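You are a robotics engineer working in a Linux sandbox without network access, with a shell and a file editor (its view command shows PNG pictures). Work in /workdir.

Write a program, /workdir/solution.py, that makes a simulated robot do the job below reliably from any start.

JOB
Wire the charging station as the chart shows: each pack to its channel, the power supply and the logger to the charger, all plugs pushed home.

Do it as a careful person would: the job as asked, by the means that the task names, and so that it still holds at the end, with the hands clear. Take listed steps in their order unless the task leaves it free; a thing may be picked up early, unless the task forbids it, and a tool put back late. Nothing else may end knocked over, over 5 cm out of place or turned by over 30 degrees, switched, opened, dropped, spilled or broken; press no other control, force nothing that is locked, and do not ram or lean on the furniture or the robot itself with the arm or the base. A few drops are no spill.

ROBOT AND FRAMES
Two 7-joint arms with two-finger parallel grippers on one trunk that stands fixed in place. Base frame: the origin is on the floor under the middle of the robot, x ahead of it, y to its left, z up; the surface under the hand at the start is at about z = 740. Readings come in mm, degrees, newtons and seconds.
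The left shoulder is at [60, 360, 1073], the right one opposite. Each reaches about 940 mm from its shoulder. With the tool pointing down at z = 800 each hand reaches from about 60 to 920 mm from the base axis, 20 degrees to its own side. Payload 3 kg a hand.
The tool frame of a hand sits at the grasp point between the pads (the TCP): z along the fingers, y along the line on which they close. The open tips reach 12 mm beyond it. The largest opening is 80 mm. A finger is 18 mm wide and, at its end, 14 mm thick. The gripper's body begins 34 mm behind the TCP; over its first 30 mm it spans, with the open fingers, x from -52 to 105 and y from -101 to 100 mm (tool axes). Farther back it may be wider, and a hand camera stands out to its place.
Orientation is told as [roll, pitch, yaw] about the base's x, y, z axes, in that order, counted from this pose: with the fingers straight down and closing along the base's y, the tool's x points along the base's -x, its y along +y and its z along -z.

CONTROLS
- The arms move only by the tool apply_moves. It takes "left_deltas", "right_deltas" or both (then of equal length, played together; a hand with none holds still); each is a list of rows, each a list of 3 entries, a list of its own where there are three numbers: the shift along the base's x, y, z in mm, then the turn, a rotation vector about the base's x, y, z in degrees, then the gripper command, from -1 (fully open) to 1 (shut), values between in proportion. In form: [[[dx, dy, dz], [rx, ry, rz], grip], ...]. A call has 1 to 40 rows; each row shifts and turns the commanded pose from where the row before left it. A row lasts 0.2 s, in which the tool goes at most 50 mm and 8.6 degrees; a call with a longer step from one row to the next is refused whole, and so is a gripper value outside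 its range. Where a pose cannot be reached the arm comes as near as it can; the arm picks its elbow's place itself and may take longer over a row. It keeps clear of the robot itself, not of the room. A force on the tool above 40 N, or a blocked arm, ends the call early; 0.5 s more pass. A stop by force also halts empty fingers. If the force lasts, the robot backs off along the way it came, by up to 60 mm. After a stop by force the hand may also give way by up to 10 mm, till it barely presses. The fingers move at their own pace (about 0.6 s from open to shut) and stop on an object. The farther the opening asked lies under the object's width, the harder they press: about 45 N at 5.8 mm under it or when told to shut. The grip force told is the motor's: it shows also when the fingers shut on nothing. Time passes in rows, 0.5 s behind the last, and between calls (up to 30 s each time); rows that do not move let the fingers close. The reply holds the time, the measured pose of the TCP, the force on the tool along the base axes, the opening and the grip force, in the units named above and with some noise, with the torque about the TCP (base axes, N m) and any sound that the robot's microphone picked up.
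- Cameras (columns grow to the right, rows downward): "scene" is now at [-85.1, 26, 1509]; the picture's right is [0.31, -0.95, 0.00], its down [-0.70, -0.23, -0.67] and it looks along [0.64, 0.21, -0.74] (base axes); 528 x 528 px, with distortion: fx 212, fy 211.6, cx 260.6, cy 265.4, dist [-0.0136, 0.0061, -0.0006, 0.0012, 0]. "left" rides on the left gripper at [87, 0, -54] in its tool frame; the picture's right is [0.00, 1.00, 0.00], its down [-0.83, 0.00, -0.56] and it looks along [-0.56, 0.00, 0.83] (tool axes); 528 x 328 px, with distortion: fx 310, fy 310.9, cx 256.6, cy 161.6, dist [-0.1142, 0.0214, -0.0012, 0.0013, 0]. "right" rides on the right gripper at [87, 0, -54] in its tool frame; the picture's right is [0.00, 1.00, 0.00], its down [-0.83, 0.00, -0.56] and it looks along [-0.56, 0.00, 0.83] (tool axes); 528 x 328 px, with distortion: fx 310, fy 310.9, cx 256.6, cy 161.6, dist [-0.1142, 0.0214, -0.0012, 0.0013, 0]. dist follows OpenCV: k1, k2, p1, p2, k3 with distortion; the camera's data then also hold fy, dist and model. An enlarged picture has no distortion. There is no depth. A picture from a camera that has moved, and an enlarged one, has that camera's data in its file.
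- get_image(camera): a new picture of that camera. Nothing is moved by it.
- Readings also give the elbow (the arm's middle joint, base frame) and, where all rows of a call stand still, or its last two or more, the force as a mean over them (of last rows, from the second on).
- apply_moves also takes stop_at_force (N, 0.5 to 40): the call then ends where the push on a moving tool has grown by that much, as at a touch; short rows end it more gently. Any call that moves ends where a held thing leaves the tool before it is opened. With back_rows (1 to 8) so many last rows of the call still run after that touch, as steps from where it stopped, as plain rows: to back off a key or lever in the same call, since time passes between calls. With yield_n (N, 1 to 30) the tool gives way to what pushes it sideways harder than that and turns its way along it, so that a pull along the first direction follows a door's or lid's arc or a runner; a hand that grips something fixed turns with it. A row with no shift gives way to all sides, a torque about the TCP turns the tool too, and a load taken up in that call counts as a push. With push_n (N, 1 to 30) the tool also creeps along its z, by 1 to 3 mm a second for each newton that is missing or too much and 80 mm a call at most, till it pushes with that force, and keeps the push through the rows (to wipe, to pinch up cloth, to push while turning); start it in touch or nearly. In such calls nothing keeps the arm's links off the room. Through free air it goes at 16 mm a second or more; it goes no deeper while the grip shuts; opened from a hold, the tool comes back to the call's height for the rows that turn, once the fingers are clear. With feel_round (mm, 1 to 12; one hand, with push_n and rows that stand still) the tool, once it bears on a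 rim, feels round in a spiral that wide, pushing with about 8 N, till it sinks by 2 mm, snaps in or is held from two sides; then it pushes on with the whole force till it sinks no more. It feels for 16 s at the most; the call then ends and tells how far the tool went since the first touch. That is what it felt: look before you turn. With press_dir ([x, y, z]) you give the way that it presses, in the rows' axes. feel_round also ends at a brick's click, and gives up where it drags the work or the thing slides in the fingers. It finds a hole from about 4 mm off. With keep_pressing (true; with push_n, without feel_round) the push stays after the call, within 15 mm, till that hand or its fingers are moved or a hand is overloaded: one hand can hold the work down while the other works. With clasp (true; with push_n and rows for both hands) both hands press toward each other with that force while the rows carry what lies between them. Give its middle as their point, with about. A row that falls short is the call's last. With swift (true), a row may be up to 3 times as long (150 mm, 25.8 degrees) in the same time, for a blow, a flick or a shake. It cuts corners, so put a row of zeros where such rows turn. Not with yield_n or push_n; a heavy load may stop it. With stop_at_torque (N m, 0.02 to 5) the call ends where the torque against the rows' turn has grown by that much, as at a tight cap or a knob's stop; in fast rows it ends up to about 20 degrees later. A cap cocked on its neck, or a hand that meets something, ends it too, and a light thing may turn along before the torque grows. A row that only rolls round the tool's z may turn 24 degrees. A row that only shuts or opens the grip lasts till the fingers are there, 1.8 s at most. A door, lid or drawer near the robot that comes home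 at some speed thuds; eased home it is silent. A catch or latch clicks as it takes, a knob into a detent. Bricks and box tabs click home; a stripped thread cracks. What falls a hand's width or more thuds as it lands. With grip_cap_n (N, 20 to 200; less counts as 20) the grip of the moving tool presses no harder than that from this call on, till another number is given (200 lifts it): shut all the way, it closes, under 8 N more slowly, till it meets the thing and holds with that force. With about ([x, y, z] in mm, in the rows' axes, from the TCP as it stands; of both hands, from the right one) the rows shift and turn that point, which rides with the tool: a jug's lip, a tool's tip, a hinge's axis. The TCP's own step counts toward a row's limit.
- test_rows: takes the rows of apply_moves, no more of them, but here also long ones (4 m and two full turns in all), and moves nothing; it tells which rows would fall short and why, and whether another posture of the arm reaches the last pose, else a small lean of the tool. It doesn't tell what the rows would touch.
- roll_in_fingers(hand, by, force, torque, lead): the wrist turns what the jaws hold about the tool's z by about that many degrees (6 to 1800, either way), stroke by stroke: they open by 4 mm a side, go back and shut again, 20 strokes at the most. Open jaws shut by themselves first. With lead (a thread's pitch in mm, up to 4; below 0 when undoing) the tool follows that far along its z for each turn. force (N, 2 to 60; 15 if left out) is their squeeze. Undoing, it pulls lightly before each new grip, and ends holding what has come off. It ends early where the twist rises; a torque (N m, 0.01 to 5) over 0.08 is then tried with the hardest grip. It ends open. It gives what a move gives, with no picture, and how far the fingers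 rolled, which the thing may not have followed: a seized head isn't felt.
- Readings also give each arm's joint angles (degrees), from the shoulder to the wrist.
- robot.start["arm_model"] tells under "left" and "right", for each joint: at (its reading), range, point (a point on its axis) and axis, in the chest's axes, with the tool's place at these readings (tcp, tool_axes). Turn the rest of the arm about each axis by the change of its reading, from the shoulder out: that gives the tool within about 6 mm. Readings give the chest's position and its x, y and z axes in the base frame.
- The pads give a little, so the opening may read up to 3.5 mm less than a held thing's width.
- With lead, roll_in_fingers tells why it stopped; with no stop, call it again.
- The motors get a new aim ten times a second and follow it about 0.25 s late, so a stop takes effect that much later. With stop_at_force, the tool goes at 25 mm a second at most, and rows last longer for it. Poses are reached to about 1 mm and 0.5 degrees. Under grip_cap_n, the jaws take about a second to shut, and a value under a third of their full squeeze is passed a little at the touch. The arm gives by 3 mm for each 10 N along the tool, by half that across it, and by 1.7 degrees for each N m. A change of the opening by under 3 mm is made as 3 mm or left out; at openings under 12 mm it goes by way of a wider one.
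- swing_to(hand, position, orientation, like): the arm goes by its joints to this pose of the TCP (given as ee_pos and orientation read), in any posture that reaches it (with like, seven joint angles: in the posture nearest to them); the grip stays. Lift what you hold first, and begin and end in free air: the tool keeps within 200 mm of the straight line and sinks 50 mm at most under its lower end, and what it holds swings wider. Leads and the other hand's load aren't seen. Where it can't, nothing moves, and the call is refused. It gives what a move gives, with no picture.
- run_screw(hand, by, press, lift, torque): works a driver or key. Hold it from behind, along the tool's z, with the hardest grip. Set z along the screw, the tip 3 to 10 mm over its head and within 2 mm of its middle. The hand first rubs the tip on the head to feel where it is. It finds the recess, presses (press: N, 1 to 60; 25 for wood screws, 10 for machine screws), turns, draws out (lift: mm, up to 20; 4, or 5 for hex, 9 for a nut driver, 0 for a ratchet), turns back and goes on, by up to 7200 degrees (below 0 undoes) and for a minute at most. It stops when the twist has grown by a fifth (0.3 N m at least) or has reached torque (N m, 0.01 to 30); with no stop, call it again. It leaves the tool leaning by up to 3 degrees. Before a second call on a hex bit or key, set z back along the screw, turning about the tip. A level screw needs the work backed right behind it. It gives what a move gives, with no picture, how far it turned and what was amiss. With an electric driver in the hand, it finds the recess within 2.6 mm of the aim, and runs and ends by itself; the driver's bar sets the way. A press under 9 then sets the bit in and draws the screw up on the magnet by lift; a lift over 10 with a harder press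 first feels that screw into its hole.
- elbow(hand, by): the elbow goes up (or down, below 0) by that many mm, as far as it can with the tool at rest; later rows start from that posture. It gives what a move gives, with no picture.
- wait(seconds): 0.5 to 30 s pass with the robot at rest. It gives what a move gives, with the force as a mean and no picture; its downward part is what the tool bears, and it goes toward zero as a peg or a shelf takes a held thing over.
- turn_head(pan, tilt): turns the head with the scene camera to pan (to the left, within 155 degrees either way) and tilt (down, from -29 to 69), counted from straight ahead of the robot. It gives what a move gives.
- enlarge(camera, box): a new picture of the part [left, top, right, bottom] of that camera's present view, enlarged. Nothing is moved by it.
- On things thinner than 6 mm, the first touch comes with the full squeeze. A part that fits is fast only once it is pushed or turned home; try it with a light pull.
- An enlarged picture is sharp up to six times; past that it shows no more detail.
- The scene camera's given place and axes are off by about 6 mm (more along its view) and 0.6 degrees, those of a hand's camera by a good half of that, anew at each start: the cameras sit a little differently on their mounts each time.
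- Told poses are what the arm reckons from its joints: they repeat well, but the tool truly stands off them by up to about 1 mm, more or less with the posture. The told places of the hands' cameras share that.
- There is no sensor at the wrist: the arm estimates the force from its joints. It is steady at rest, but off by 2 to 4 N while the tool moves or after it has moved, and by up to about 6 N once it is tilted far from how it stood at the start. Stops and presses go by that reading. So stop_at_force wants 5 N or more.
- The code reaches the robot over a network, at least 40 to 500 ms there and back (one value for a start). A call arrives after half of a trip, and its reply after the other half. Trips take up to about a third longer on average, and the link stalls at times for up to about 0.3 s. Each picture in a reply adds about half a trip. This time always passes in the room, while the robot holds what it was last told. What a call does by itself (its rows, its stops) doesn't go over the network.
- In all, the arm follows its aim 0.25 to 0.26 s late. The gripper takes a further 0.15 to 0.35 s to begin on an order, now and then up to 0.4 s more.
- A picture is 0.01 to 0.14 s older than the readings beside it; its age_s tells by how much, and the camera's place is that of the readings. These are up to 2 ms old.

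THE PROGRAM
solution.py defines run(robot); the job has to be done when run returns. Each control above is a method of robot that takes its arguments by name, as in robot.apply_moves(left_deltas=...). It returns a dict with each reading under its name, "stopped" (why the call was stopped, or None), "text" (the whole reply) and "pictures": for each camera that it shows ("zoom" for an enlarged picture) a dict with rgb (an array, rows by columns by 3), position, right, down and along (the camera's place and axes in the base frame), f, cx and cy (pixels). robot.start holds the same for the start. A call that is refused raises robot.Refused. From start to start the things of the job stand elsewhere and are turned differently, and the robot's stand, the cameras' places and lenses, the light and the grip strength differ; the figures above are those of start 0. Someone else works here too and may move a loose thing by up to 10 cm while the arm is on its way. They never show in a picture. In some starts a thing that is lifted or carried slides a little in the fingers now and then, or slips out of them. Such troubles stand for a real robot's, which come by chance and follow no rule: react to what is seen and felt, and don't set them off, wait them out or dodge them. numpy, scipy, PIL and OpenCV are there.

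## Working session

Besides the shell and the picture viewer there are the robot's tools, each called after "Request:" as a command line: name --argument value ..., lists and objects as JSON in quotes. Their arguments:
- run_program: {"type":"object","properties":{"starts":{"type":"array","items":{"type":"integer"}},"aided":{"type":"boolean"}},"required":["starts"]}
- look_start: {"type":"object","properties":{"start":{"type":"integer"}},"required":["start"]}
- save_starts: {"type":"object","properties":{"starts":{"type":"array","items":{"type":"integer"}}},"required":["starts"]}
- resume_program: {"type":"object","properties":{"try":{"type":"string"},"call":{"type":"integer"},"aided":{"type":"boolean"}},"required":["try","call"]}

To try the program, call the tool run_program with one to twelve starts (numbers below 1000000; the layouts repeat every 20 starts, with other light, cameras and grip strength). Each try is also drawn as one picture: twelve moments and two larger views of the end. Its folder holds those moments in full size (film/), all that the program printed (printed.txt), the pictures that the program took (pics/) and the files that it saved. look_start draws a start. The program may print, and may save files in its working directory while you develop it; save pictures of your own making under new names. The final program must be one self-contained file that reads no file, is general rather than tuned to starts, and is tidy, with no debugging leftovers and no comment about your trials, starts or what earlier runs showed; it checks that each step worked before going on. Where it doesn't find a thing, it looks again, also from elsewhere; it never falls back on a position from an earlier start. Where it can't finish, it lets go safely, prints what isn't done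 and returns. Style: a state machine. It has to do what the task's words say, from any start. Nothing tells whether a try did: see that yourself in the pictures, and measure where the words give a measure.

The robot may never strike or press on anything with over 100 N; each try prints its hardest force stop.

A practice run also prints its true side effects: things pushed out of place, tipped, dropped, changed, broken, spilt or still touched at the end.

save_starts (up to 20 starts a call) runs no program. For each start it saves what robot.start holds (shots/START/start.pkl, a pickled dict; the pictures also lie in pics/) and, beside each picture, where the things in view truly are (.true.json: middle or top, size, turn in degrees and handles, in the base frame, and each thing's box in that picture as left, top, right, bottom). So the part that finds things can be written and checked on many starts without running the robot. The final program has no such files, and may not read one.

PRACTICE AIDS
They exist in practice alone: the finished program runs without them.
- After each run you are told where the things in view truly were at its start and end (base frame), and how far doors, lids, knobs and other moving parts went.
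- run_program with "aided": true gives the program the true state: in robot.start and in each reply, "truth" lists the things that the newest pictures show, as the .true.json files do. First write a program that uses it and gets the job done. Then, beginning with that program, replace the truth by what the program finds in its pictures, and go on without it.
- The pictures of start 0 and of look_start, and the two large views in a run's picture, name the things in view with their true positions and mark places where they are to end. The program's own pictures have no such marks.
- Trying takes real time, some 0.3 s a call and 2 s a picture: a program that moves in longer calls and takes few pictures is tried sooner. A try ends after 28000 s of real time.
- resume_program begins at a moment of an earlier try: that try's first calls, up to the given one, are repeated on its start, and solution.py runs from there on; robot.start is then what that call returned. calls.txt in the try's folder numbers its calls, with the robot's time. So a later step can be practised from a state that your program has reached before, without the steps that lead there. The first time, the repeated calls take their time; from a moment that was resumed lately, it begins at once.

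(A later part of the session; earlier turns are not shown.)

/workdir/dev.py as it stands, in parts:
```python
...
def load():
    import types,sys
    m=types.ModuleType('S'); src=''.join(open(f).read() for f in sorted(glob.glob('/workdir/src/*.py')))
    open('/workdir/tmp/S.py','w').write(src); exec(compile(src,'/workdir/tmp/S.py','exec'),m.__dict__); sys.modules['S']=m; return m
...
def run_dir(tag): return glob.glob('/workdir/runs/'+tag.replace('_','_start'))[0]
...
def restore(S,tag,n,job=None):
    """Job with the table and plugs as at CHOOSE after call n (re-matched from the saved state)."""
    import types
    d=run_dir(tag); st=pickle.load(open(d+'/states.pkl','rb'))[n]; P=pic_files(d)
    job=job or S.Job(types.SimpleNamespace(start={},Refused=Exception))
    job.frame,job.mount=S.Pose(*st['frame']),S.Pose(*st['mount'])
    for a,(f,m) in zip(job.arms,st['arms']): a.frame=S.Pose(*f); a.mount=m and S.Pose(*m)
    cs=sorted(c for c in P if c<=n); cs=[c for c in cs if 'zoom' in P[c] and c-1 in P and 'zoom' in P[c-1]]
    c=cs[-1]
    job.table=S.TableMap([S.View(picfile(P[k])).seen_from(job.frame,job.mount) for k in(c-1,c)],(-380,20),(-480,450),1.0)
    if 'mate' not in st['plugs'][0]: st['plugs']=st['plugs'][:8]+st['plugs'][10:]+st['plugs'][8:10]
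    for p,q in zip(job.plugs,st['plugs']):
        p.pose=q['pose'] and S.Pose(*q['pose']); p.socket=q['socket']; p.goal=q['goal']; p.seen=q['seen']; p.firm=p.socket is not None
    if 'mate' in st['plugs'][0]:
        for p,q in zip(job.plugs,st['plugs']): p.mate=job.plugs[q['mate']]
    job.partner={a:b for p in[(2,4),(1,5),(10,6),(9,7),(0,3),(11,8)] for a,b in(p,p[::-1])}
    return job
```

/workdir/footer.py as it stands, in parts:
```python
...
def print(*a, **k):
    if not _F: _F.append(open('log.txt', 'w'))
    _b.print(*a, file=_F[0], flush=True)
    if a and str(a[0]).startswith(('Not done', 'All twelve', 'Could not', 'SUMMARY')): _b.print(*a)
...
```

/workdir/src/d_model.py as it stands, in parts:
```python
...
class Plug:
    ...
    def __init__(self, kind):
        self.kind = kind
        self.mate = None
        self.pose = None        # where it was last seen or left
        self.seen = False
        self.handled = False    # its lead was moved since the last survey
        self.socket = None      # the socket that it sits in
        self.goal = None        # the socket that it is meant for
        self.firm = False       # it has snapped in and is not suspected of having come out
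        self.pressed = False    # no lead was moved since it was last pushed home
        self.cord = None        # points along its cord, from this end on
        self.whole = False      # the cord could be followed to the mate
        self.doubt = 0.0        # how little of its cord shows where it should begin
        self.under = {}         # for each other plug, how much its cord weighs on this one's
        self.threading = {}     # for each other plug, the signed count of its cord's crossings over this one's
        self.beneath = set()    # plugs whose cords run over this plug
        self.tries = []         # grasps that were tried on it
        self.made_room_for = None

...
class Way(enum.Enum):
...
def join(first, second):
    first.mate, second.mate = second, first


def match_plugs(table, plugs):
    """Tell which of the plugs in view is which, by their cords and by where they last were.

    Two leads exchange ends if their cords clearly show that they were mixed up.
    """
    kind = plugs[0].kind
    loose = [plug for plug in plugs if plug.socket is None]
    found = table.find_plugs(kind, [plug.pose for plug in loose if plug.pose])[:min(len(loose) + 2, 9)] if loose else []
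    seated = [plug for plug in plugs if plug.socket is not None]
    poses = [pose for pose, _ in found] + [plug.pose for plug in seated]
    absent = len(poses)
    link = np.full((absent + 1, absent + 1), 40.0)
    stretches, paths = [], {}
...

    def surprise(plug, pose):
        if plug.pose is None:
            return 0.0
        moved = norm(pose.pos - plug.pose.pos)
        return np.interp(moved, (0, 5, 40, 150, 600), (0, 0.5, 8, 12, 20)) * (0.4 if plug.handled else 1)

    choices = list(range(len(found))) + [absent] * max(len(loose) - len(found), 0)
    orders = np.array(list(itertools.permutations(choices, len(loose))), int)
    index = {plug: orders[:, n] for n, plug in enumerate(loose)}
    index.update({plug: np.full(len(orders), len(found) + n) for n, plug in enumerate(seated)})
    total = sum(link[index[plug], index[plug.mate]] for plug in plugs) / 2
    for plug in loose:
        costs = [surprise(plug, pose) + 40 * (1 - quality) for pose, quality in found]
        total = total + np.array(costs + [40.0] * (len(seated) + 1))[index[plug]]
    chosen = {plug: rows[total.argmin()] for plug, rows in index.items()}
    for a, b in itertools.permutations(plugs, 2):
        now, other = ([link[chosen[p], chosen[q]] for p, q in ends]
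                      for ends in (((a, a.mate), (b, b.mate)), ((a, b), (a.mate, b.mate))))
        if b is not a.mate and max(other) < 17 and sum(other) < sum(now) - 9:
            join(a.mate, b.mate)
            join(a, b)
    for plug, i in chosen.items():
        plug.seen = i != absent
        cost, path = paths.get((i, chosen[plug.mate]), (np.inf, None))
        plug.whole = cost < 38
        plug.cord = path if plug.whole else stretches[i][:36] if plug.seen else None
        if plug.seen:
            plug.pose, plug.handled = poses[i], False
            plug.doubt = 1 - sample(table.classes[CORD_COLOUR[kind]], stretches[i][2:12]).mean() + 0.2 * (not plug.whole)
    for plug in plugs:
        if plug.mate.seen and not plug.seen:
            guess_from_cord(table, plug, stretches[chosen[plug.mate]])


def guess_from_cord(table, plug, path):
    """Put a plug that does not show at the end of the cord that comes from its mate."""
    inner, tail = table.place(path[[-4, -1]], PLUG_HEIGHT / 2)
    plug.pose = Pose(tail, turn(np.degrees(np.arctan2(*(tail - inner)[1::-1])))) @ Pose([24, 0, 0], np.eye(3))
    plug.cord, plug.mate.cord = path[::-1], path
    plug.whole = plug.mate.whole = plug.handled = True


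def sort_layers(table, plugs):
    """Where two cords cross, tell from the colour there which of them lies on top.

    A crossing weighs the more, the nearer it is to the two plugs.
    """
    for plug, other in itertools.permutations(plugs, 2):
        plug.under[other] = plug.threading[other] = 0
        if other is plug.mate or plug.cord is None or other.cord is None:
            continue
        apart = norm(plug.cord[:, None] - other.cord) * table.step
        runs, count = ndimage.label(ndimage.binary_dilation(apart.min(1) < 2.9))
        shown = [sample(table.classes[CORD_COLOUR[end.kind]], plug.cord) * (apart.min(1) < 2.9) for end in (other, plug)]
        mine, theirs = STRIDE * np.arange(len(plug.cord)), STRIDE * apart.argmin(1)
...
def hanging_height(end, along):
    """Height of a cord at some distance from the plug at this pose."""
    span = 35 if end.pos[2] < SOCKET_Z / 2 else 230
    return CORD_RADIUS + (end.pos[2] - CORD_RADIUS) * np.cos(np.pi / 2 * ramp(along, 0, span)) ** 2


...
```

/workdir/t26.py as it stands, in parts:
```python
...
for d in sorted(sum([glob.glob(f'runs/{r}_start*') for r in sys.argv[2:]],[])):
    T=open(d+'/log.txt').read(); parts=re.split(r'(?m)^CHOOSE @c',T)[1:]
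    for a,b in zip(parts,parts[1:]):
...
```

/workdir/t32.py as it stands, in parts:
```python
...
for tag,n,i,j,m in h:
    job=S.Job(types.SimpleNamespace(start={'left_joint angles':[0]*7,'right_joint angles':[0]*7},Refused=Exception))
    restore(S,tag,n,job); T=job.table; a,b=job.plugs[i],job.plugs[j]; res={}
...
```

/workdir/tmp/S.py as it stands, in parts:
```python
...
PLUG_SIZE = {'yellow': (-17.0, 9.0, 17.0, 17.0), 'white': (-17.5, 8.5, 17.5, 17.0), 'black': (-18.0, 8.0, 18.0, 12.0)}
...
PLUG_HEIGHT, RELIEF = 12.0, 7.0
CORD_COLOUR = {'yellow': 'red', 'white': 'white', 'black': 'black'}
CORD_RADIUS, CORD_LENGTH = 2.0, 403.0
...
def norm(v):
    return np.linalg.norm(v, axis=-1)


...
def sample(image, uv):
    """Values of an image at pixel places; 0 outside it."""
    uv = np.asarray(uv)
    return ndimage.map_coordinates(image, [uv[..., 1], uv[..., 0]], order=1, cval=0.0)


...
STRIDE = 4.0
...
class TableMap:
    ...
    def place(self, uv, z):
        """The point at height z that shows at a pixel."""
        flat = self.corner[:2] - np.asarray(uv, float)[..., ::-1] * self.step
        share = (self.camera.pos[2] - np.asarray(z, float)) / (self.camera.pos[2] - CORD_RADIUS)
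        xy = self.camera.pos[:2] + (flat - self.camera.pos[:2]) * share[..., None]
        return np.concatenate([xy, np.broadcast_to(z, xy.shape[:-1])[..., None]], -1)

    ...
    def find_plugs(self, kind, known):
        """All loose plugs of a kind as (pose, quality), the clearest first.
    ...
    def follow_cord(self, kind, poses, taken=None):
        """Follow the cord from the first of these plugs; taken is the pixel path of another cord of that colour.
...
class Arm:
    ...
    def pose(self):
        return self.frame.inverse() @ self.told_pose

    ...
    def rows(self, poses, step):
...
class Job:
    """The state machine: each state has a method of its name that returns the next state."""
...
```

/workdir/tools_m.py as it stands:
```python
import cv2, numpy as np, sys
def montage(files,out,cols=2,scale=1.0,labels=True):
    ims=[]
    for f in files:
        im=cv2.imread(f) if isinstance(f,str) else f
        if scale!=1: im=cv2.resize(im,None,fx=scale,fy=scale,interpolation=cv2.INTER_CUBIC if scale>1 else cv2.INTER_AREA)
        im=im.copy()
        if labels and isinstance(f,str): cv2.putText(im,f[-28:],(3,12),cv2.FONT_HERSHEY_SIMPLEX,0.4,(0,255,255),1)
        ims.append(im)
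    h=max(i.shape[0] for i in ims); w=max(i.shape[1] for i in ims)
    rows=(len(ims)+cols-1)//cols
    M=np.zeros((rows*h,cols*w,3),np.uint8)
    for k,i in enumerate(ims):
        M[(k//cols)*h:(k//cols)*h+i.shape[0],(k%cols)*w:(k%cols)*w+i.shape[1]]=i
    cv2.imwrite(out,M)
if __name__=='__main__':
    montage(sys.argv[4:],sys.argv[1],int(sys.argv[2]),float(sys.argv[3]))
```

View /workdir/tmp/m.png

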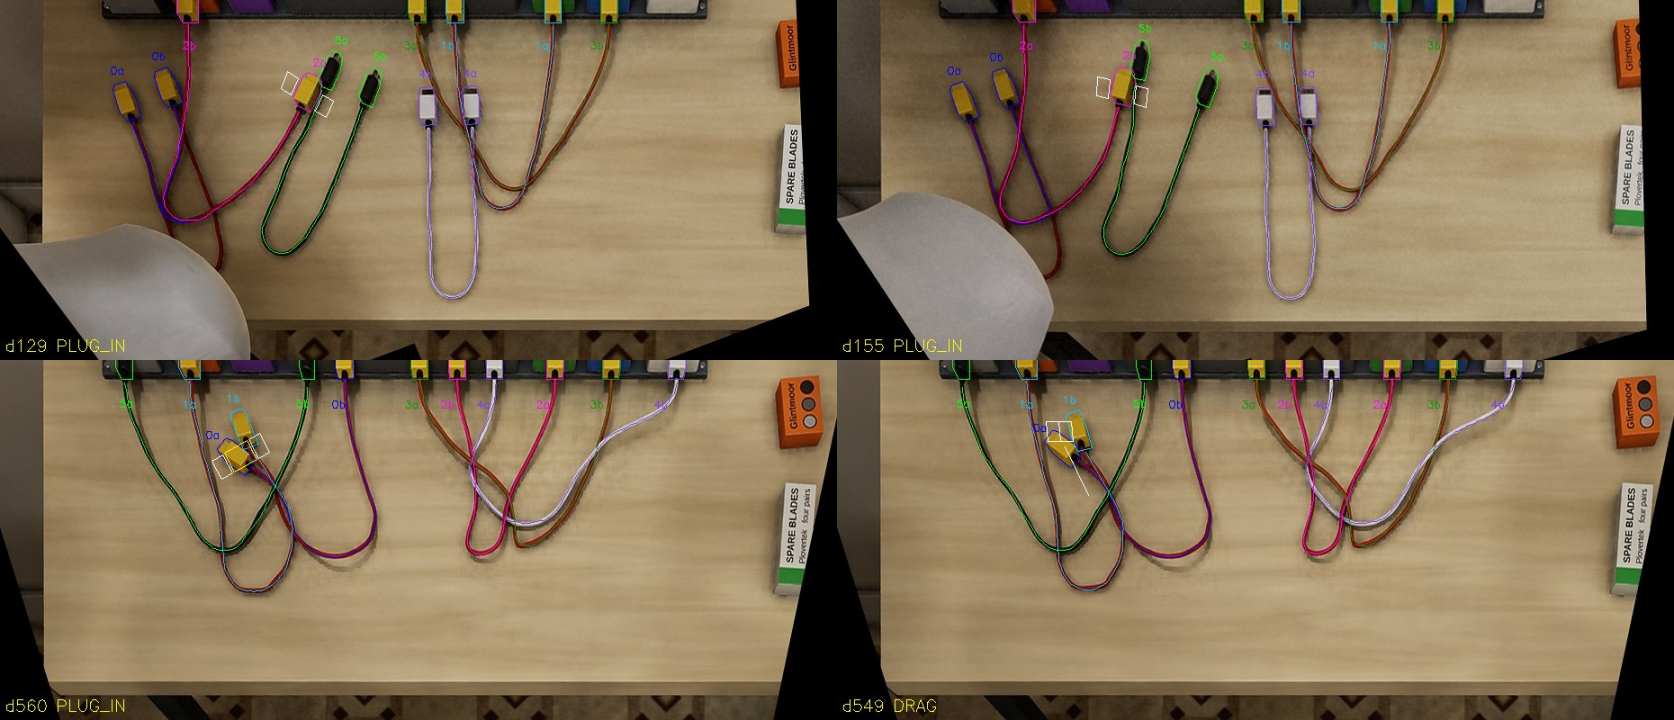

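```bash
cd /workdir && python3 - <<'EOF'
p='src/d_model.py'; s=open(p).read()
s=s.replace('''        self.mate = None
        self.pose = None ''','''        self.mate = None
        self.rivals = {}        # for plugs that it may have been taken for, the log odds that it was not
        self.pose = None ''')
old=s[s.index('''    chosen = {plug: rows[total.argmin()]'''):s.index('''def guess_from_cord''')]
new='''    chosen = {plug: rows[total.argmin()] for plug, rows in index.items()}
    for a, b in itertools.permutations(plugs, 2):
        now, other = ([link[chosen[p], chosen[q]] for p, q in leads] for leads in pairings(a, b))
        if b is not a.mate and max(other) < 17 and sum(other) < sum(now) - 9:
            exchange_mates(a, b)
    shown = {plug: poses[i] for plug, i in chosen.items() if i != absent}
    stirred = {plug for plug, pose in shown.items() if plug.handled or not plug.pose or surprise(plug, pose) > 1}
    for a, b in itertools.combinations(shown, 2):
        now, other = (sum(link[chosen[p], chosen[q]] for p, q in leads) for leads in pairings(a, b))
        by_place = sum(surprise(p, shown[q]) - surprise(p, shown[p]) for p, q in ((a, b), (b, a)))
        if b is a.mate or other > now + 9:
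            a.rivals.pop(b, None)
        elif a in loose and b in loose and stirred & {a, b} and by_place < 9:
            a.rivals[b] = np.sign(by_place) * min(abs(by_place), a.rivals.get(b, np.inf))
    for plug in plugs:
        plug.seen = plug in shown
        if plug.seen:
            plug.pose, plug.handled = shown[plug], False
    weigh_rivals(table, plugs, stirred)
    for plug, i in chosen.items():
        cost, path = paths.get((i, chosen[plug.mate]), (np.inf, None))
        plug.whole = cost < 38
        plug.cord = path if plug.whole else stretches[i][:36] if plug.seen else None
        if plug.seen:
            plug.doubt = 1 - sample(table.classes[CORD_COLOUR[kind]], stretches[i][2:12]).mean() + 0.2 * (not plug.whole)
    for plug in plugs:
        if plug.mate.seen and not plug.seen:
            guess_from_cord(table, plug, stretches[chosen[plug.mate]])


def joint_cost(table, leads):
    """How badly the cords in view fit two leads, if these may share no stretch and must have the right length."""
    def follow(first, last, taken=None):
        cost, path = table.follow_cord(first.kind, [first.pose, last.pose], taken)[1][0]
        along = STRIDE * np.arange(len(path))
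        points = table.place(path, np.maximum(hanging_height(first.pose, along), hanging_height(last.pose, along[::-1])))
        length = norm(np.diff([first.tail, *points[1:-1], last.tail], axis=0)).sum()
        return cost + 2 * np.log1p(((length + 6 - CORD_LENGTH) / 5.5) ** 2), path

    costs = []
    for one, other in (leads, leads[::-1]):
        cost, path = follow(*other, follow(*one[::-1])[1])
        costs.append(cost + follow(*one, path)[0])
    return min(costs)


def weigh_rivals(table, plugs, stirred):
    """Each time that two leads which may have been mixed up lie anew, let their cords speak for one pairing."""
    for a in plugs:
        for b, odds in list(a.rivals.items()):
            ends = {a, b, a.mate, b.mate}
            if len(ends) == 4 and ends & stirred and all(end.seen for end in ends) and odds < 25:
                now, other = (joint_cost(table, leads) for leads in pairings(a, b))
                odds += np.clip(other - now, -8, 8)
            if odds < 0:
                exchange_mates(a, b)
            a.rivals[b] = abs(odds)


'''
s=s.replace(old,new)
s=s.replace('''def match_plugs(table, plugs):
    """Tell which of the plugs in view is which, by their cords and by where they last were.

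    Two leads exchange ends if their cords clearly show that they were mixed up.
    """''','''def pairings(a, b):
    """The leads of two plugs as they are thought to be, and as they would be if the two were taken for each other."""
    return ((a, a.mate), (b, b.mate)), ((a, b.mate), (b, a.mate))


def exchange_mates(a, b):
    for lead in pairings(a, b)[1]:
        join(*lead)


def match_plugs(table, plugs):
    """Tell which of the plugs in view is which, by their cords and by where they last were.

    Two leads exchange ends if their cords clearly show that they were mixed up.
    Two plugs that cannot be told apart for sure are kept in mind as rivals.
    """''')
open(p,'w').write(s)
EOF
cat > t34.py <<'EOF'
# run the matching through all the surveys of a try, as the job would; report changes of pairing
from dev import *
import sys,os,types,itertools,re
S=load()
def mk(): return S.Job(types.SimpleNamespace(start={'left_joint angles':[0]*7,'right_joint angles':[0]*7},Refused=Exception))
for tag in sys.argv[1:]:
    d=run_dir(tag); st=pickle.load(open(d+'/states.pkl','rb')); log=open(d+'/log.txt').read()
    job=mk(); ps=job.plugs[:8]; prev=None; print(tag)
    for n in st:
        ref=restore(S,tag,n,mk()); R=ref.plugs[:8]; T=ref.table
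        if prev:
            m=re.search(r'CHOOSE @c%d\n(?:.*\n)*?    -> (\d)([ab]) \w+ (\w+)'%prev[0],log)
            k=2*int(m[1])+(m[2]=='b')
            for i,(q,r) in enumerate(zip(prev[1],R)):      # identity by the run's own numbering at the last survey
                p=own[i]
                if q.socket!=r.socket:
                    p.socket=r.socket; p.pose=r.pose; p.handled=True
                if i==k: p.handled=p.mate.handled=True
        t=time.time(); S.match_plugs(T,ps); t=time.time()-t
        from scipy.optimize import linear_sum_assignment as lsa
        C=np.array([[S.norm(p.pose.pos-r.pose.pos) if p.pose and r.pose else 99 for p in ps] for r in R]); own=[ps[j] for j in lsa(C)[1]]
        diff=[(i,own.index(own[i].mate)) for i in range(8) if own.index(own[i].mate)!=ref.plugs.index(R[i].mate) and i<own.index(own[i].mate)]
        riv=[(own.index(a),own.index(b),round(float(o),1)) for a in ps for b,o in a.rivals.items()]
        if diff or riv: print('  ',n,'pairing differs from the run:' if diff else '',diff or '','rivals',riv,'%.1fs'%t,flush=True)
        prev=n,R
EOF
(OMP_NUM_THREADS=1 python3 t34.py 028_109 028_115 027_27 > tmp/h0.txt 2>&1 & sleep 3; OMP_NUM_THREADS=1 python3 t34.py 023_87 020_87 > tmp/h1.txt 2>&1; wait); cat tmp/h0.txt tmp/h1.txt
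```

```text
028_109
   356   rivals [(0, 6, 9.3)] 2.6s
   369 pairing differs from the run: [(0, 7), (1, 6)] rivals [(0, 6, 7.0)] 2.6s
   382 pairing differs from the run: [(0, 7), (1, 6)] rivals [(0, 6, 10.2)] 2.6s
   395   rivals [(6, 0, 8.7)] 2.7s
   408   rivals [(6, 0, 8.7)] 1.2s
   425 pairing differs from the run: [(0, 7), (1, 6)] rivals [(6, 0, 7.8)] 2.8s
   434 pairing differs from the run: [(0, 7), (1, 6)] rivals [(6, 0, 7.3)] 2.6s
   447 pairing differs from the run: [(0, 7), (1, 6)] rivals [(6, 0, 5.0)] 2.6s
   459 pairing differs from the run: [(0, 7), (1, 6)] rivals [(6, 0, 8.4)] 2.6s
   472 pairing differs from the run: [(0, 7), (1, 6)] rivals [(6, 0, 16.4)] 2.7s
   488 pairing differs from the run: [(0, 7), (1, 6)] rivals [(6, 0, 22.2)] 2.6s
   501 pairing differs from the run: [(0, 7), (1, 6)] rivals [(6, 0, 22.2)] 1.2s
   519 pairing differs from the run: [(0, 7), (1, 6)] rivals [(6, 0, 24.3)] 2.6s
028_115
027_27
   333   rivals [(0, 3, 16.7)] 2.7s
   351   rivals [(0, 3, 24.7)] 2.7s
   369   rivals [(0, 3, 32.7)] 2.7s
   383   rivals [(0, 3, 32.7)] 1.3s
   396   rivals [(0, 3, 32.7)] 1.3s
   412   rivals [(0, 3, 32.7)] 1.3s
   435   rivals [(0, 3, 32.7)] 1.2s
   449   rivals [(0, 3, 32.7)] 1.3s
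023_87
   549 pairing differs from the run: [(0, 2), (1, 3)] rivals [(0, 3, 3.1)] 2.7s
   560 pairing differs from the run: [(0, 2), (1, 3)] rivals [(0, 3, 11.1)] 2.9s
   574   rivals [(3, 0, 9.2)] 2.8s
   590   rivals [(3, 0, 17.2)] 2.6s
   670   rivals [(3, 0, 9.6)] 2.7s
   686   rivals [(3, 0, 17.6)] 2.6s
020_87
```

```bash
cd /workdir && python3 - <<'EOF'
p='src/d_model.py'; s=open(p).read()
s=s.replace('''    shown = {plug: poses[i] for plug, i in chosen.items() if i != absent}
''','''    shown = {plug: poses[chosen[plug]] for plug in plugs if chosen[plug] != absent}
''')
s=s.replace('''            a.rivals[b] = np.sign(by_place) * min(abs(by_place), a.rivals.get(b, np.inf))
''','''            limit = abs(a.rivals.get(b, np.inf))
            a.rivals[b] = np.clip(by_place, -limit, limit)
''')
s=s.replace('''                odds += np.clip(other - now, -8, 8)
            if odds < 0:
                exchange_mates(a, b)
            a.rivals[b] = abs(odds)
''','''                odds += np.clip(other - now, -8, 8)
                if odds < 0:
                    exchange_mates(a, b)
                a.rivals[b] = abs(odds)
''')
open(p,'w').write(s)
EOF
A=$(ls -d runs/02[678]_* | sed 's#runs/##; s#_start#_#' | awk 'NR%2==0'); B=$(ls -d runs/02[678]_* | sed 's#runs/##; s#_start#_#' | awk 'NR%2==1')
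(OMP_NUM_THREADS=1 python3 t34.py $A > tmp/h0.txt 2>&1 & sleep 3; OMP_NUM_THREADS=1 python3 t34.py $B > tmp/h1.txt 2>&1; wait); cat tmp/h0.txt tmp/h1.txt | cut -c1-150
```

```text
026_107
026_85
026_89
026_91
026_93
026_95
027_27
   333   rivals [(0, 3, 16.7)] 2.6s
   351   rivals [(0, 3, 24.7)] 2.5s
   369   rivals [(0, 3, 32.7)] 2.6s
   383   rivals [(0, 3, 32.7)] 1.2s
   396   rivals [(0, 3, 32.7)] 1.2s
   412   rivals [(0, 3, 32.7)] 1.2s
   435   rivals [(0, 3, 32.7)] 1.1s
   449   rivals [(0, 3, 32.7)] 1.2s
027_81
027_89
027_93
028_102
028_106
   49   rivals [(0, 4, 4.7), (1, 5, 4.0)] 3.5s
   65   rivals [(0, 4, 4.7), (1, 5, 4.0)] 1.2s
   83   rivals [(0, 4, 4.7), (1, 5, 4.0)] 1.2s
028_110
028_127
028_97
028_99
   222   rivals [(1, 3, 14.3)] 2.6s
   240   rivals [(1, 3, 22.3)] 2.5s
   256   rivals [(1, 3, 27.4)] 2.5s
   272   rivals [(1, 3, 27.4)] 1.1s
026_101
026_84
026_88
026_90
026_92
026_94
027_107
027_47
027_87
027_90
028_100
028_103
028_109
   356   rivals [(0, 6, 9.3)] 2.5s
   369 pairing differs from the run: [(0, 7), (1, 6)] rivals [(0, 6, 7.0)] 2.4s
   382 pairing differs from the run: [(0, 7), (1, 6)] rivals [(0, 6, 10.2)] 2.3s
   395   rivals [(6, 0, 8.7)] 2.4s
   408   rivals [(6, 0, 8.7)] 1.1s
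   425 pairing differs from the run: [(0, 7), (1, 6)] rivals [(6, 0, 7.8)] 2.4s
   434 pairing differs from the run: [(0, 7), (1, 6)] rivals [(6, 0, 7.3)] 2.3s
   447 pairing differs from the run: [(0, 7), (1, 6)] rivals [(6, 0, 5.0)] 2.3s
   459 pairing differs from the run: [(0, 7), (1, 6)] rivals [(6, 0, 8.4)] 2.3s
   472 pairing differs from the run: [(0, 7), (1, 6)] rivals [(6, 0, 16.4)] 2.4s
   488 pairing differs from the run: [(0, 7), (1, 6)] rivals [(6, 0, 22.2)] 2.4s
   501 pairing differs from the run: [(0, 7), (1, 6)] rivals [(6, 0, 22.2)] 1.1s
   519 pairing differs from the run: [(0, 7), (1, 6)] rivals [(6, 0, 24.3)] 2.4s
028_115
028_96
028_98
   49   rivals [(0, 7, 2.5), (1, 6, 2.7)] 3.7s
```

```bash
cd /workdir && for s in 127 96 97 98 99 100 102 103 106 110 115; do echo "== $s"; python3 show.py 028_$s | grep -v "|ok$" | cut -c1-170; done
```

```text
== 127
c136 0b y PLUG_IN>5 l 3.8 ENTRY |TAKE: something is in the way of the yellow plug
c200 2b y PULL>9 r 10.2
c215 2b y PLUG_IN>9 r 5.0 |MISS[7.6 0.7 0.8] |laydown
c254 3b y PULL>6 r 8.1
c285 3a y PULL>10 r 8.3
c315 0b y PULL>5 l 15.6 ENTRY |PINCH: the fingers did not get a clean hold of the yellow lead
c329 0b y PULL>5 l 11.7
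c361 1a y PRESS>2 l 0.0 |PRESS: a yellow plug has come out
c371 1a y PULL>2 l 12.5
c489 - b SECURE>0 l 0 |All twelve plugs are home.
== 96
c65 4a w PULL>8 l 8.7
c241 3b y PULL>10 r 9.5
c272 3b y PULL>10 r 10.1
c391 - b SECURE>0 l 0 |All twelve plugs are home.
== 97
c230 1b y PULL>9 r 7.9
c244 1b y PULL>9 r 9.7
c357 - b SECURE>0 l 0 |All twelve plugs are home.
== 98
c65 4a w PLUG_IN>11 r 0.0 |feel |MISS[-1.7  0.   4.9] |feel |MISS[-2.3 -0.3  6.3] |laydown
c109 4a w PLUG_IN>11 r 1.0 |laydown
c125 4a w PLUG_IN>11 r 3.9 |laydown
c243 5b b PULL>3 l 10.0
c412 - b SECURE>0 l 0 |All twelve plugs are home.
== 99
c113 5a b PLUG_IN>0 l 2.8 |feel |MISS[-4.3  1.4 -6.2] |feel |MISS[  2.1   0.6 -21.2] |laydown
c192 0b y PULL>9 r 9.4
c376 - b SECURE>0 l 0 |All twelve plugs are home.
== 100
c135 3b y PULL>7 l 10.9
c197 4b w PULL>11 l 8.6
c232 4b w PLUG_IN>11 r 2.4 ENTRY (pitch -4 z 10) |TAKE: something is in the way of the white plug
c246 2a y PULL>5 l 9.8
c260 2b y PULL>5 l 9.1
c306 4b w PULL>11 l 12.0
c319 4b w PULL>11 l 10.2
c332 3a y UNPLUG>9 l 0.0 |POP@c337 |laydown
c464 - b SECURE>0 l 0 |All twelve plugs are home.
== 102
c213 5a b PULL>0 l 8.7
c342 - b SECURE>0 l 0 |All twelve plugs are home.
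== 103
c161 4b w PULL>11 l 9.0
c223 2a y PLUG_IN>6 l 1.9 |TAKE: something is in the way of the yellow plug
c250 2b y PULL>10 r 8.7
c264 2b y PLUG_IN>10 r 9.9 SLIDE ENTRY |TAKE: something is in the way of the yellow plug
c278 2b y PULL>10 r 10.2
c292 2b y PULL>10 r 11.4
c306 4b w UNPLUG>11 r 0.0 |POP@c311 |laydown
c319 2b y PULL>10 r 8.4
c448 - b SECURE>0 l 0 |All twelve plugs are home.
== 106
c134 5a b PLUG_IN>0 l 0.6 SLIDE |feel |MISS[-9.1  2.5 -0.2] |laydown
c210 3a y PULL>10 l 7.6
c276 4a w PULL>8 l 15.7
c387 - b SECURE>0 l 0 |All twelve plugs are home.
== 110
c116 5a b PULL>0 l 11.4
c129 5a b SHIFT>0 l 11.0 |laydown
c143 5b b PULL>3 l 7.7
c188 4a w PULL>11 l 8.9
c202 4a w PULL>11 l 9.4
c264 4b w PLUG_IN>8 l 6.2 SLIDE ENTRY |laydown
c425 - b SECURE>0 l 0 |All twelve plugs are home.
== 115
c129 2a y PLUG_IN>5 l 2.8 |MISS[ 8.5 -0.1 -2.1] |laydown
c184 5b b PLUG_IN>3 l 10.2 SLIDE ENTRY (pitch 10 z 12) |TAKE: the fingers did not get a clean hold of the black lead
c376 - b SECURE>0 l 0 |All twelve plugs are home.
```

```bash
cd /workdir && python3 t29.py 028_106 0 4 49 && cp tmp/m.png tmp/m1.png && python3 t29.py 028_98 0 7 49 && python3 -c "
from tools_m import montage
montage(['runs/028_start106/d049_survey.jpg','runs/028_start98/d049_survey.jpg'],'tmp/m2.png',2,1.0,False)"; grep -m1 "^    0a:" runs/028_start106/log.txt runs/028_start98/log.txt
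```

```text
49: | single 13.6 joint 18.7 L [398. 396.] | single 17.2 joint 18.3 L [390. 403.]
49: | single 14.3 joint 20.8 L [398. 392.] | single 19.8 joint 22.3 L [396. 393.]
runs/028_start106/log.txt:    0a:(-95,252,25) 0b:(-118,295,29) 1a:(-18,-165,21) 1b:(-37,-121,21) 2a:(-89,156,-7)C 2b:(-91,110,-7) 3a:(-125,-213,-16) 3b:(-113,-166,-17) 4a:(-88,-17,-21) 4b:(-106,-61,-20) 5a:(-28,157,2) 5b:(-27,107,2)
runs/028_start98/log.txt:    0a:(-133,-130,34) 0b:(-101,-170,30) 1a:(-177,258,-9) 1b:(-185,211,-9) 2a:(-53,170,21) 2b:(-70,215,21) 3a:(-90,-338,-27) 3b:(-68,-296,-27) 4a:(-45,-71,-12) 4b:(-38,-27,-14) 5a:(-65,43,-4) 5b:(-71,77,18)
```

View /workdir/tmp/m2.png

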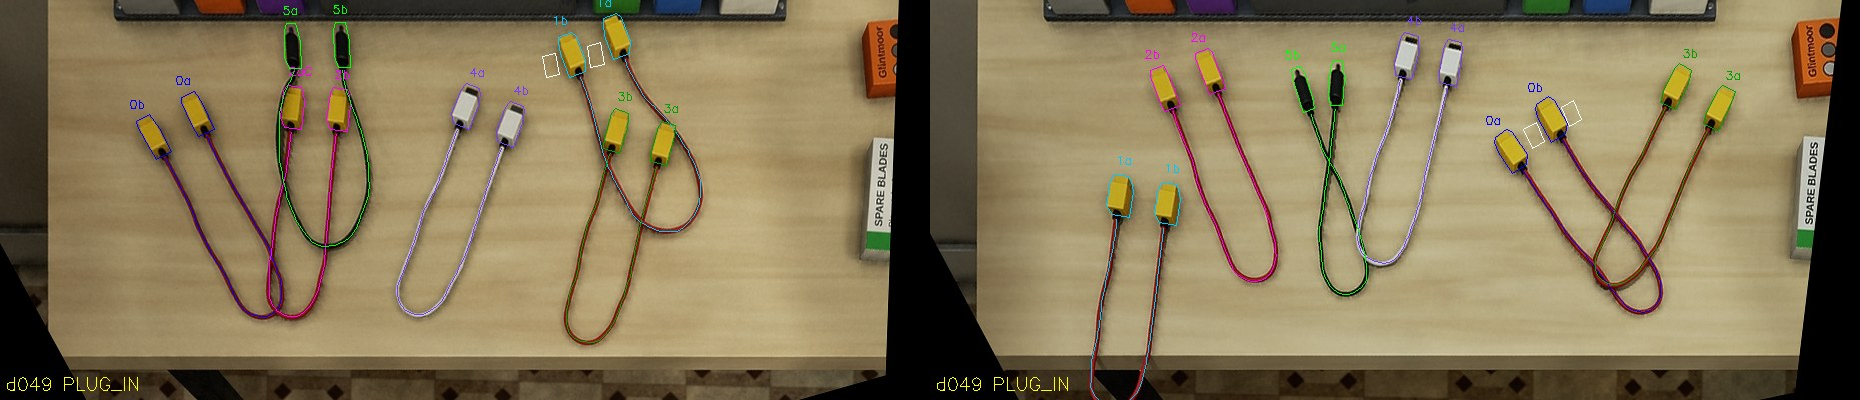

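```bash
cd /workdir && cat > t35.py <<'EOF'
import pickle,numpy as np
J=pickle.load(open('tmp/joint0.pkl','rb'))+pickle.load(open('tmp/joint1.pkl','rb'))
J=[x for x in J if not(x[0]=='028_109' and 356<=x[1]<=408) and not (x[0]=='023_87' and x[1]>=549) and (x[0],x[1]) not in(('028_115',129),('026_95',155))]
sg=np.array([-1 if x[0]=='028_109' and x[1]>=425 and (x[2],x[3])==(0,6) else 1 for x in J])
s=np.array([x[4] for x in J])*sg
R=np.array([x[5][(18,0.25)] for x in J])
t=R[...,0]+R[...,1]
for L0 in (395,397,399):
 for sd in (3,4,5.5):
  l=2*np.log1p(((R[...,2:]-L0)/sd)**2).sum(-1); k=(t+l).argmin(2)[...,None]
  dt=np.diff(np.take_along_axis(t,k,2)[...,0],axis=1)[:,0]*sg; dl=np.diff(np.take_along_axis(l,k,2)[...,0],axis=1)[:,0]*sg
  best=min((np.logaddexp(0,-(a*s+b*dt+c*dl)).mean(),a,b,c) for a in np.arange(0,2.1,.25) for b in np.arange(0,1.1,.1) for c in np.arange(0.1,1.6,.1))
  d=dt+dl; e=d+s
  print(L0,sd,np.round(best,2),'plain wrong',(d<0).sum(),np.sort(d)[:4].round(1),'with single',(e<0).sum(),np.sort(e)[:4].round(1))
EOF
python3 t35.py
```

```text
395 3 [0.07 1.25 0.1  0.7 ] plain wrong 11 [-3.6 -2.6 -2.3 -1.9] with single 9 [-2.9 -1.8 -1.3 -1.2]
395 4 [0.07 1.   0.1  0.8 ] plain wrong 11 [-3.1 -2.8 -1.9 -1.8] with single 9 [-3.4 -1.4 -1.3 -1.2]
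395 5.5 [0.08 1.   0.1  0.9 ] plain wrong 12 [-3.1 -2.7 -1.9 -1.4] with single 9 [-3.8 -1.5 -1.4 -1.3]
397 3 [0.04 1.   0.2  1.5 ] plain wrong 7 [-3.5 -3.1 -1.5 -0.9] with single 5 [-3.8 -1.8 -1.1 -0.5]
397 4 [0.05 1.   0.2  1.5 ] plain wrong 9 [-3.2 -3.  -1.3 -0.9] with single 6 [-3.8 -1.2 -1.2 -0.9]
397 5.5 [0.05 1.   0.2  1.5 ] plain wrong 12 [-3.2 -2.5 -1.3 -0.9] with single 8 [-3.8 -1.4 -1.2 -0.8]
399 3 [0.05 0.75 0.   1.5 ] plain wrong 8 [-3.7 -3.3 -2.4 -2.4] with single 9 [-4.  -2.9 -2.5 -1.2]
399 4 [0.05 1.   0.   1.5 ] plain wrong 9 [-3.3 -3.  -2.2 -1.9] with single 8 [-3.9 -2.5 -1.8 -1.2]
399 5.5 [0.04 1.   0.   1.5 ] plain wrong 12 [-3.3 -2.5 -2.  -1.7] with single 8 [-3.9 -2.2 -1.3 -1.3]
```

```bash
cd /workdir && python3 - <<'EOF'
p='src/d_model.py'; s=open(p).read()
old=s[s.index('def match_plugs('):s.index('def guess_from_cord')]
new='''def surprise(plug, pose):
    """How unlikely it is that a plug has got to a pose since it was last seen or left."""
    if plug.pose is None:
        return 0.0
    moved = norm(pose.pos - plug.pose.pos)
    return np.interp(moved, (0, 5, 40, 150, 600), (0, 0.5, 8, 12, 20)) * (0.4 if plug.handled else 1)


def trace_links(table, kind, poses):
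    """The cords from plugs at these poses: a stretch from each, and the (cost, pixel path) between each two."""
    stretches, paths = [], {}
    for i, pose in enumerate(poses):
        others = [j for j in range(len(poses)) if j != i]
        stretch, results = table.follow_cord(kind, [pose] + [poses[j] for j in others])
        stretches.append(stretch)
        paths.update({(i, j): result for j, result in zip(others, results)})
    for i, j in itertools.combinations(range(len(poses)), 2):
        cost, path = paths[i, j]
        if paths[j, i][0] < cost:
            cost, path = paths[j, i][0], paths[j, i][1][::-1]
        paths[i, j], paths[j, i] = (cost, path), (cost, path[::-1])
    return stretches, paths


def match_plugs(table, plugs):
    """Tell which of the plugs in view is which, by their cords and by where they last were."""
    kind = plugs[0].kind
    loose = [plug for plug in plugs if plug.socket is None]
    found = table.find_plugs(kind, [plug.pose for plug in loose if plug.pose])[:min(len(loose) + 2, 9)] if loose else []
    seated = [plug for plug in plugs if plug.socket is not None]
    poses = [pose for pose, _ in found] + [plug.pose for plug in seated]
    stretches, paths = trace_links(table, kind, poses)
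    absent = len(poses)
    link = np.full((absent + 1, absent + 1), 40.0)
    for (i, j), (cost, _) in paths.items():
        link[i, j] = min(cost, 40) + 0.01 * norm(poses[i].pos - poses[j].pos)
    choices = list(range(len(found))) + [absent] * max(len(loose) - len(found), 0)
    orders = np.array(list(itertools.permutations(choices, len(loose))), int)
    index = {plug: orders[:, n] for n, plug in enumerate(loose)}
    index.update({plug: np.full(len(orders), len(found) + n) for n, plug in enumerate(seated)})
    total = sum(link[index[plug], index[plug.mate]] for plug in plugs) / 2
    for plug in loose:
        costs = [surprise(plug, pose) + 40 * (1 - quality) for pose, quality in found]
        total = total + np.array(costs + [40.0] * (len(seated) + 1))[index[plug]]
    chosen = {plug: index[plug][total.argmin()] for plug in plugs}
    shown = {plug: poses[i] for plug, i in chosen.items() if i != absent}
    settle_mates(table, shown, lambda a, b: link[chosen[a], chosen[b]])
    for plug, i in chosen.items():
        plug.seen = plug in shown
        cost, path = paths.get((i, chosen[plug.mate]), (np.inf, None))
        plug.whole = cost < 38
        plug.cord = path if plug.whole else stretches[i][:36] if plug.seen else None
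        if plug.seen:
            plug.pose, plug.handled = poses[i], False
            plug.doubt = 1 - sample(table.classes[CORD_COLOUR[kind]], stretches[i][2:12]).mean() + 0.2 * (not plug.whole)
    for plug in plugs:
        if plug.mate.seen and not plug.seen:
            guess_from_cord(table, plug, stretches[chosen[plug.mate]])


def length_misfit(table, kind, leads):
    """How badly two cords between these pairs of poses fit their true length, if they may share no stretch."""
    def follow(first, last, taken=None):
        cost, path = table.follow_cord(kind, [first, last], taken)[1][0]
        along = STRIDE * np.arange(len(path))
        points = table.place(path, np.maximum(hanging_height(first, along), hanging_height(last, along[::-1])))
        points[[0, -1]] = [end([PLUG_SIZE[kind][0] - RELIEF + 3, 0, 0]) for end in (first, last)]
        return 0.3 * cost + 2.5 * np.log1p(((norm(np.diff(points, axis=0)).sum() - CORD_LENGTH) / 4) ** 2), path

    misfits = []
    for one, other in (leads, leads[::-1]):
        misfit, path = follow(*other, follow(*one[::-1])[1])
        misfits.append(misfit + follow(*one, path)[0])
    return min(misfits)


def settle_mates(table, shown, link):
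    """Let two leads exchange ends if their cords show that they were mixed up.

    Two plugs that neither their places nor their cords tell apart for sure become rivals.
    From then on their cords are measured each time that they lie anew.
    """
    for a, b in itertools.permutations(shown, 2):
        now, other = ([link(*lead) for lead in leads] for leads in pairings(a, b))
        if b is not a.mate and max(other) < 17 and sum(other) < sum(now) - 9:
            exchange_mates(a, b)
    stirred = {plug for plug, pose in shown.items() if plug.handled or not plug.pose or surprise(plug, pose) > 1}
    for a, b in itertools.combinations(shown, 2):
        ends = {a, b, a.mate, b.mate}
        now, other = (sum(link(*lead) for lead in leads) for leads in pairings(a, b))
        if b is a.mate or other > now + 9:
            a.rivals.pop(b, None)
            continue
        by_place = sum(surprise(p, shown[q]) - surprise(p, shown[p]) for p, q in ((a, b), (b, a)))
        if a.socket is None and b.socket is None and {a, b} & stirred and by_place < 9:
            limit = abs(a.rivals.get(b, np.inf))
            a.rivals[b] = np.clip(by_place, -limit, limit)
        if a.rivals.get(b, np.inf) < 25 and ends & stirred and ends <= set(shown):
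            misfits = [length_misfit(table, a.kind, [(shown[p], shown[q]) for p, q in leads]) for leads in pairings(a, b)]
            odds = a.rivals[b] + np.clip(other - now + misfits[1] - misfits[0], -8, 8)
            if odds < 0:
                exchange_mates(a, b)
            a.rivals[b] = abs(odds)


'''
s=s.replace(old,new); open(p,'w').write(s)
EOF
(OMP_NUM_THREADS=1 python3 t34.py 028_109 028_106 027_27 028_99 > tmp/h0.txt 2>&1 & sleep 3; OMP_NUM_THREADS=1 python3 t34.py 023_87 028_98 017_66 020_86 > tmp/h1.txt 2>&1; wait); cat tmp/h0.txt tmp/h1.txt | cut -c1-170
```

```text
028_109
   356   rivals [(0, 6, 9.3)] 2.5s
   369 pairing differs from the run: [(0, 7), (1, 6)] rivals [(0, 6, 7.0)] 2.6s
   382 pairing differs from the run: [(0, 7), (1, 6)] rivals [(0, 6, 10.2)] 2.6s
   395   rivals [(6, 0, 8.7)] 2.5s
   408   rivals [(6, 0, 8.7)] 1.1s
   425 pairing differs from the run: [(0, 7), (1, 6)] rivals [(6, 0, 7.5)] 2.5s
   434 pairing differs from the run: [(0, 7), (1, 6)] rivals [(6, 0, 6.0)] 2.4s
   447 pairing differs from the run: [(0, 7), (1, 6)] rivals [(6, 0, 6.7)] 2.5s
   459 pairing differs from the run: [(0, 7), (1, 6)] rivals [(6, 0, 12.9)] 2.5s
   472 pairing differs from the run: [(0, 7), (1, 6)] rivals [(6, 0, 16.8)] 2.7s
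   488 pairing differs from the run: [(0, 7), (1, 6)] rivals [(6, 0, 24.8)] 2.6s
   501 pairing differs from the run: [(0, 7), (1, 6)] rivals [(6, 0, 24.8)] 1.1s
   519 pairing differs from the run: [(0, 7), (1, 6)] rivals [(6, 0, 26.3)] 2.6s
028_106
   49   rivals [(0, 4, 8.0), (1, 5, 8.0)] 3.8s
   65   rivals [(0, 4, 8.0), (1, 5, 8.0)] 1.3s
   83   rivals [(0, 4, 8.0), (1, 5, 8.0)] 1.3s
027_27
   333   rivals [(0, 3, 16.7)] 2.8s
   351   rivals [(0, 3, 24.7)] 2.8s
   369   rivals [(0, 3, 32.7)] 2.9s
   383   rivals [(0, 3, 32.7)] 1.3s
   396   rivals [(0, 3, 32.7)] 1.3s
   412   rivals [(0, 3, 32.7)] 1.3s
   435   rivals [(0, 3, 32.7)] 1.2s
   449   rivals [(0, 3, 32.7)] 1.2s
028_99
   222   rivals [(1, 3, 14.3)] 2.9s
   240   rivals [(1, 3, 22.3)] 2.7s
   256   rivals [(1, 3, 30.3)] 2.7s
   272   rivals [(1, 3, 30.3)] 1.2s
023_87
   549 pairing differs from the run: [(0, 2), (1, 3)] rivals [(0, 3, 2.6)] 2.5s
   560 pairing differs from the run: [(0, 2), (1, 3)] rivals [(0, 3, 10.6)] 2.5s
   574   rivals [(3, 0, 9.2)] 2.4s
   590   rivals [(3, 0, 17.2)] 2.5s
   670   rivals [(3, 0, 9.6)] 2.7s
   686   rivals [(3, 0, 17.6)] 2.6s
028_98
   49   rivals [(0, 7, 8.0), (1, 6, 8.0)] 4.5s
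017_66
   42   rivals [(2, 5, 8.0), (3, 4, 8.0)] 4.2s
   59   rivals [(2, 5, 8.0), (3, 4, 8.0)] 1.4s
   78   rivals [(2, 5, 8.0), (3, 4, 8.0)] 1.4s
   311   rivals [(1, 7, 0.1)] 2.8s
   318   rivals [(1, 7, 0.1)] 1.3s
   325   rivals [(1, 7, 0.1)] 1.3s
   332   rivals [(1, 7, 0.1)] 1.3s
   340 pairing differs from the run: [(0, 7), (1, 6)] rivals [(1, 7, 7.9)] 2.7s
   349 pairing differs from the run: [(0, 7), (1, 6)] rivals [(1, 7, 7.9)] 1.3s
   360 pairing differs from the run: [(0, 7), (1, 6)] rivals [(1, 7, 15.9)] 2.7s
   369 pairing differs from the run: [(0, 7), (1, 6)] rivals [(1, 7, 15.9)] 1.3s
   377 pairing differs from the run: [(0, 7), (1, 6)] rivals [(1, 7, 16.1)] 2.8s
   384 pairing differs from the run: [(0, 7), (1, 6)] rivals [(1, 7, 16.1)] 1.3s
   396 pairing differs from the run: [(0, 7), (1, 6)] rivals [(1, 7, 24.1)] 2.9s
   412 pairing differs from the run: [(0, 7), (1, 6)] rivals [(1, 7, 32.1)] 2.8s
   428 pairing differs from the run: [(0, 7), (1, 6)] rivals [(1, 7, 32.1)] 1.4s
   441 pairing differs from the run: [(0, 7), (1, 6)] rivals [(1, 7, 32.1)] 1.3s
   454 pairing differs from the run: [(0, 7), (1, 6)] rivals [(1, 7, 32.1)] 1.3s
   460 pairing differs from the run: [(0, 7), (1, 6)] rivals [(1, 7, 32.1)] 1.3s
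   473 pairing differs from the run: [(0, 7), (1, 6)] rivals [(1, 7, 32.1)] 1.4s
   486 pairing differs from the run: [(0, 7), (1, 6)] rivals [(1, 7, 32.1)] 1.3s
   499 pairing differs from the run: [(0, 7), (1, 6)] rivals [(1, 7, 32.1)] 1.3s
   512 pairing differs from the run: [(0, 7), (1, 6)] rivals [(1, 7, 32.1)] 1.3s
   525 pairing differs from the run: [(0, 7), (1, 6)] rivals [(1, 7, 32.1)] 1.3s
   533 pairing differs from the run: [(0, 7), (1, 6)] rivals [(1, 7, 32.1)] 1.3s
   546 pairing differs from the run: [(0, 7), (1, 6)] rivals [(1, 7, 32.1)] 1.3s
   559 pairing differs from the run: [(0, 7), (1, 6)] rivals [(1, 7, 32.1)] 1.5s
   612 pairing differs from the run: [(0, 7), (1, 6)] rivals [(6, 0, 4.5)] 2.9s
   621 pairing differs from the run: [(0, 7), (1, 6)] rivals [(6, 0, 4.5)] 1.3s
   637 pairing differs from the run: [(0, 7), (1, 6)] rivals [(6, 0, 8.9)] 2.7s
   675   rivals [(0, 6, 8.7)] 2.9s
   688   rivals [(0, 6, 8.7)] 1.2s
   697   rivals [(0, 6, 8.7)] 1.2s
020_86
   43   rivals [(2, 6, 8.0), (3, 7, 8.0)] 4.3s
   59   rivals [(2, 6, 8.0), (3, 7, 8.0)] 1.4s
   77   rivals [(2, 6, 8.0), (3, 7, 8.0)] 1.5s
   94   rivals [(2, 6, 8.0), (3, 7, 8.0)] 1.4s
```

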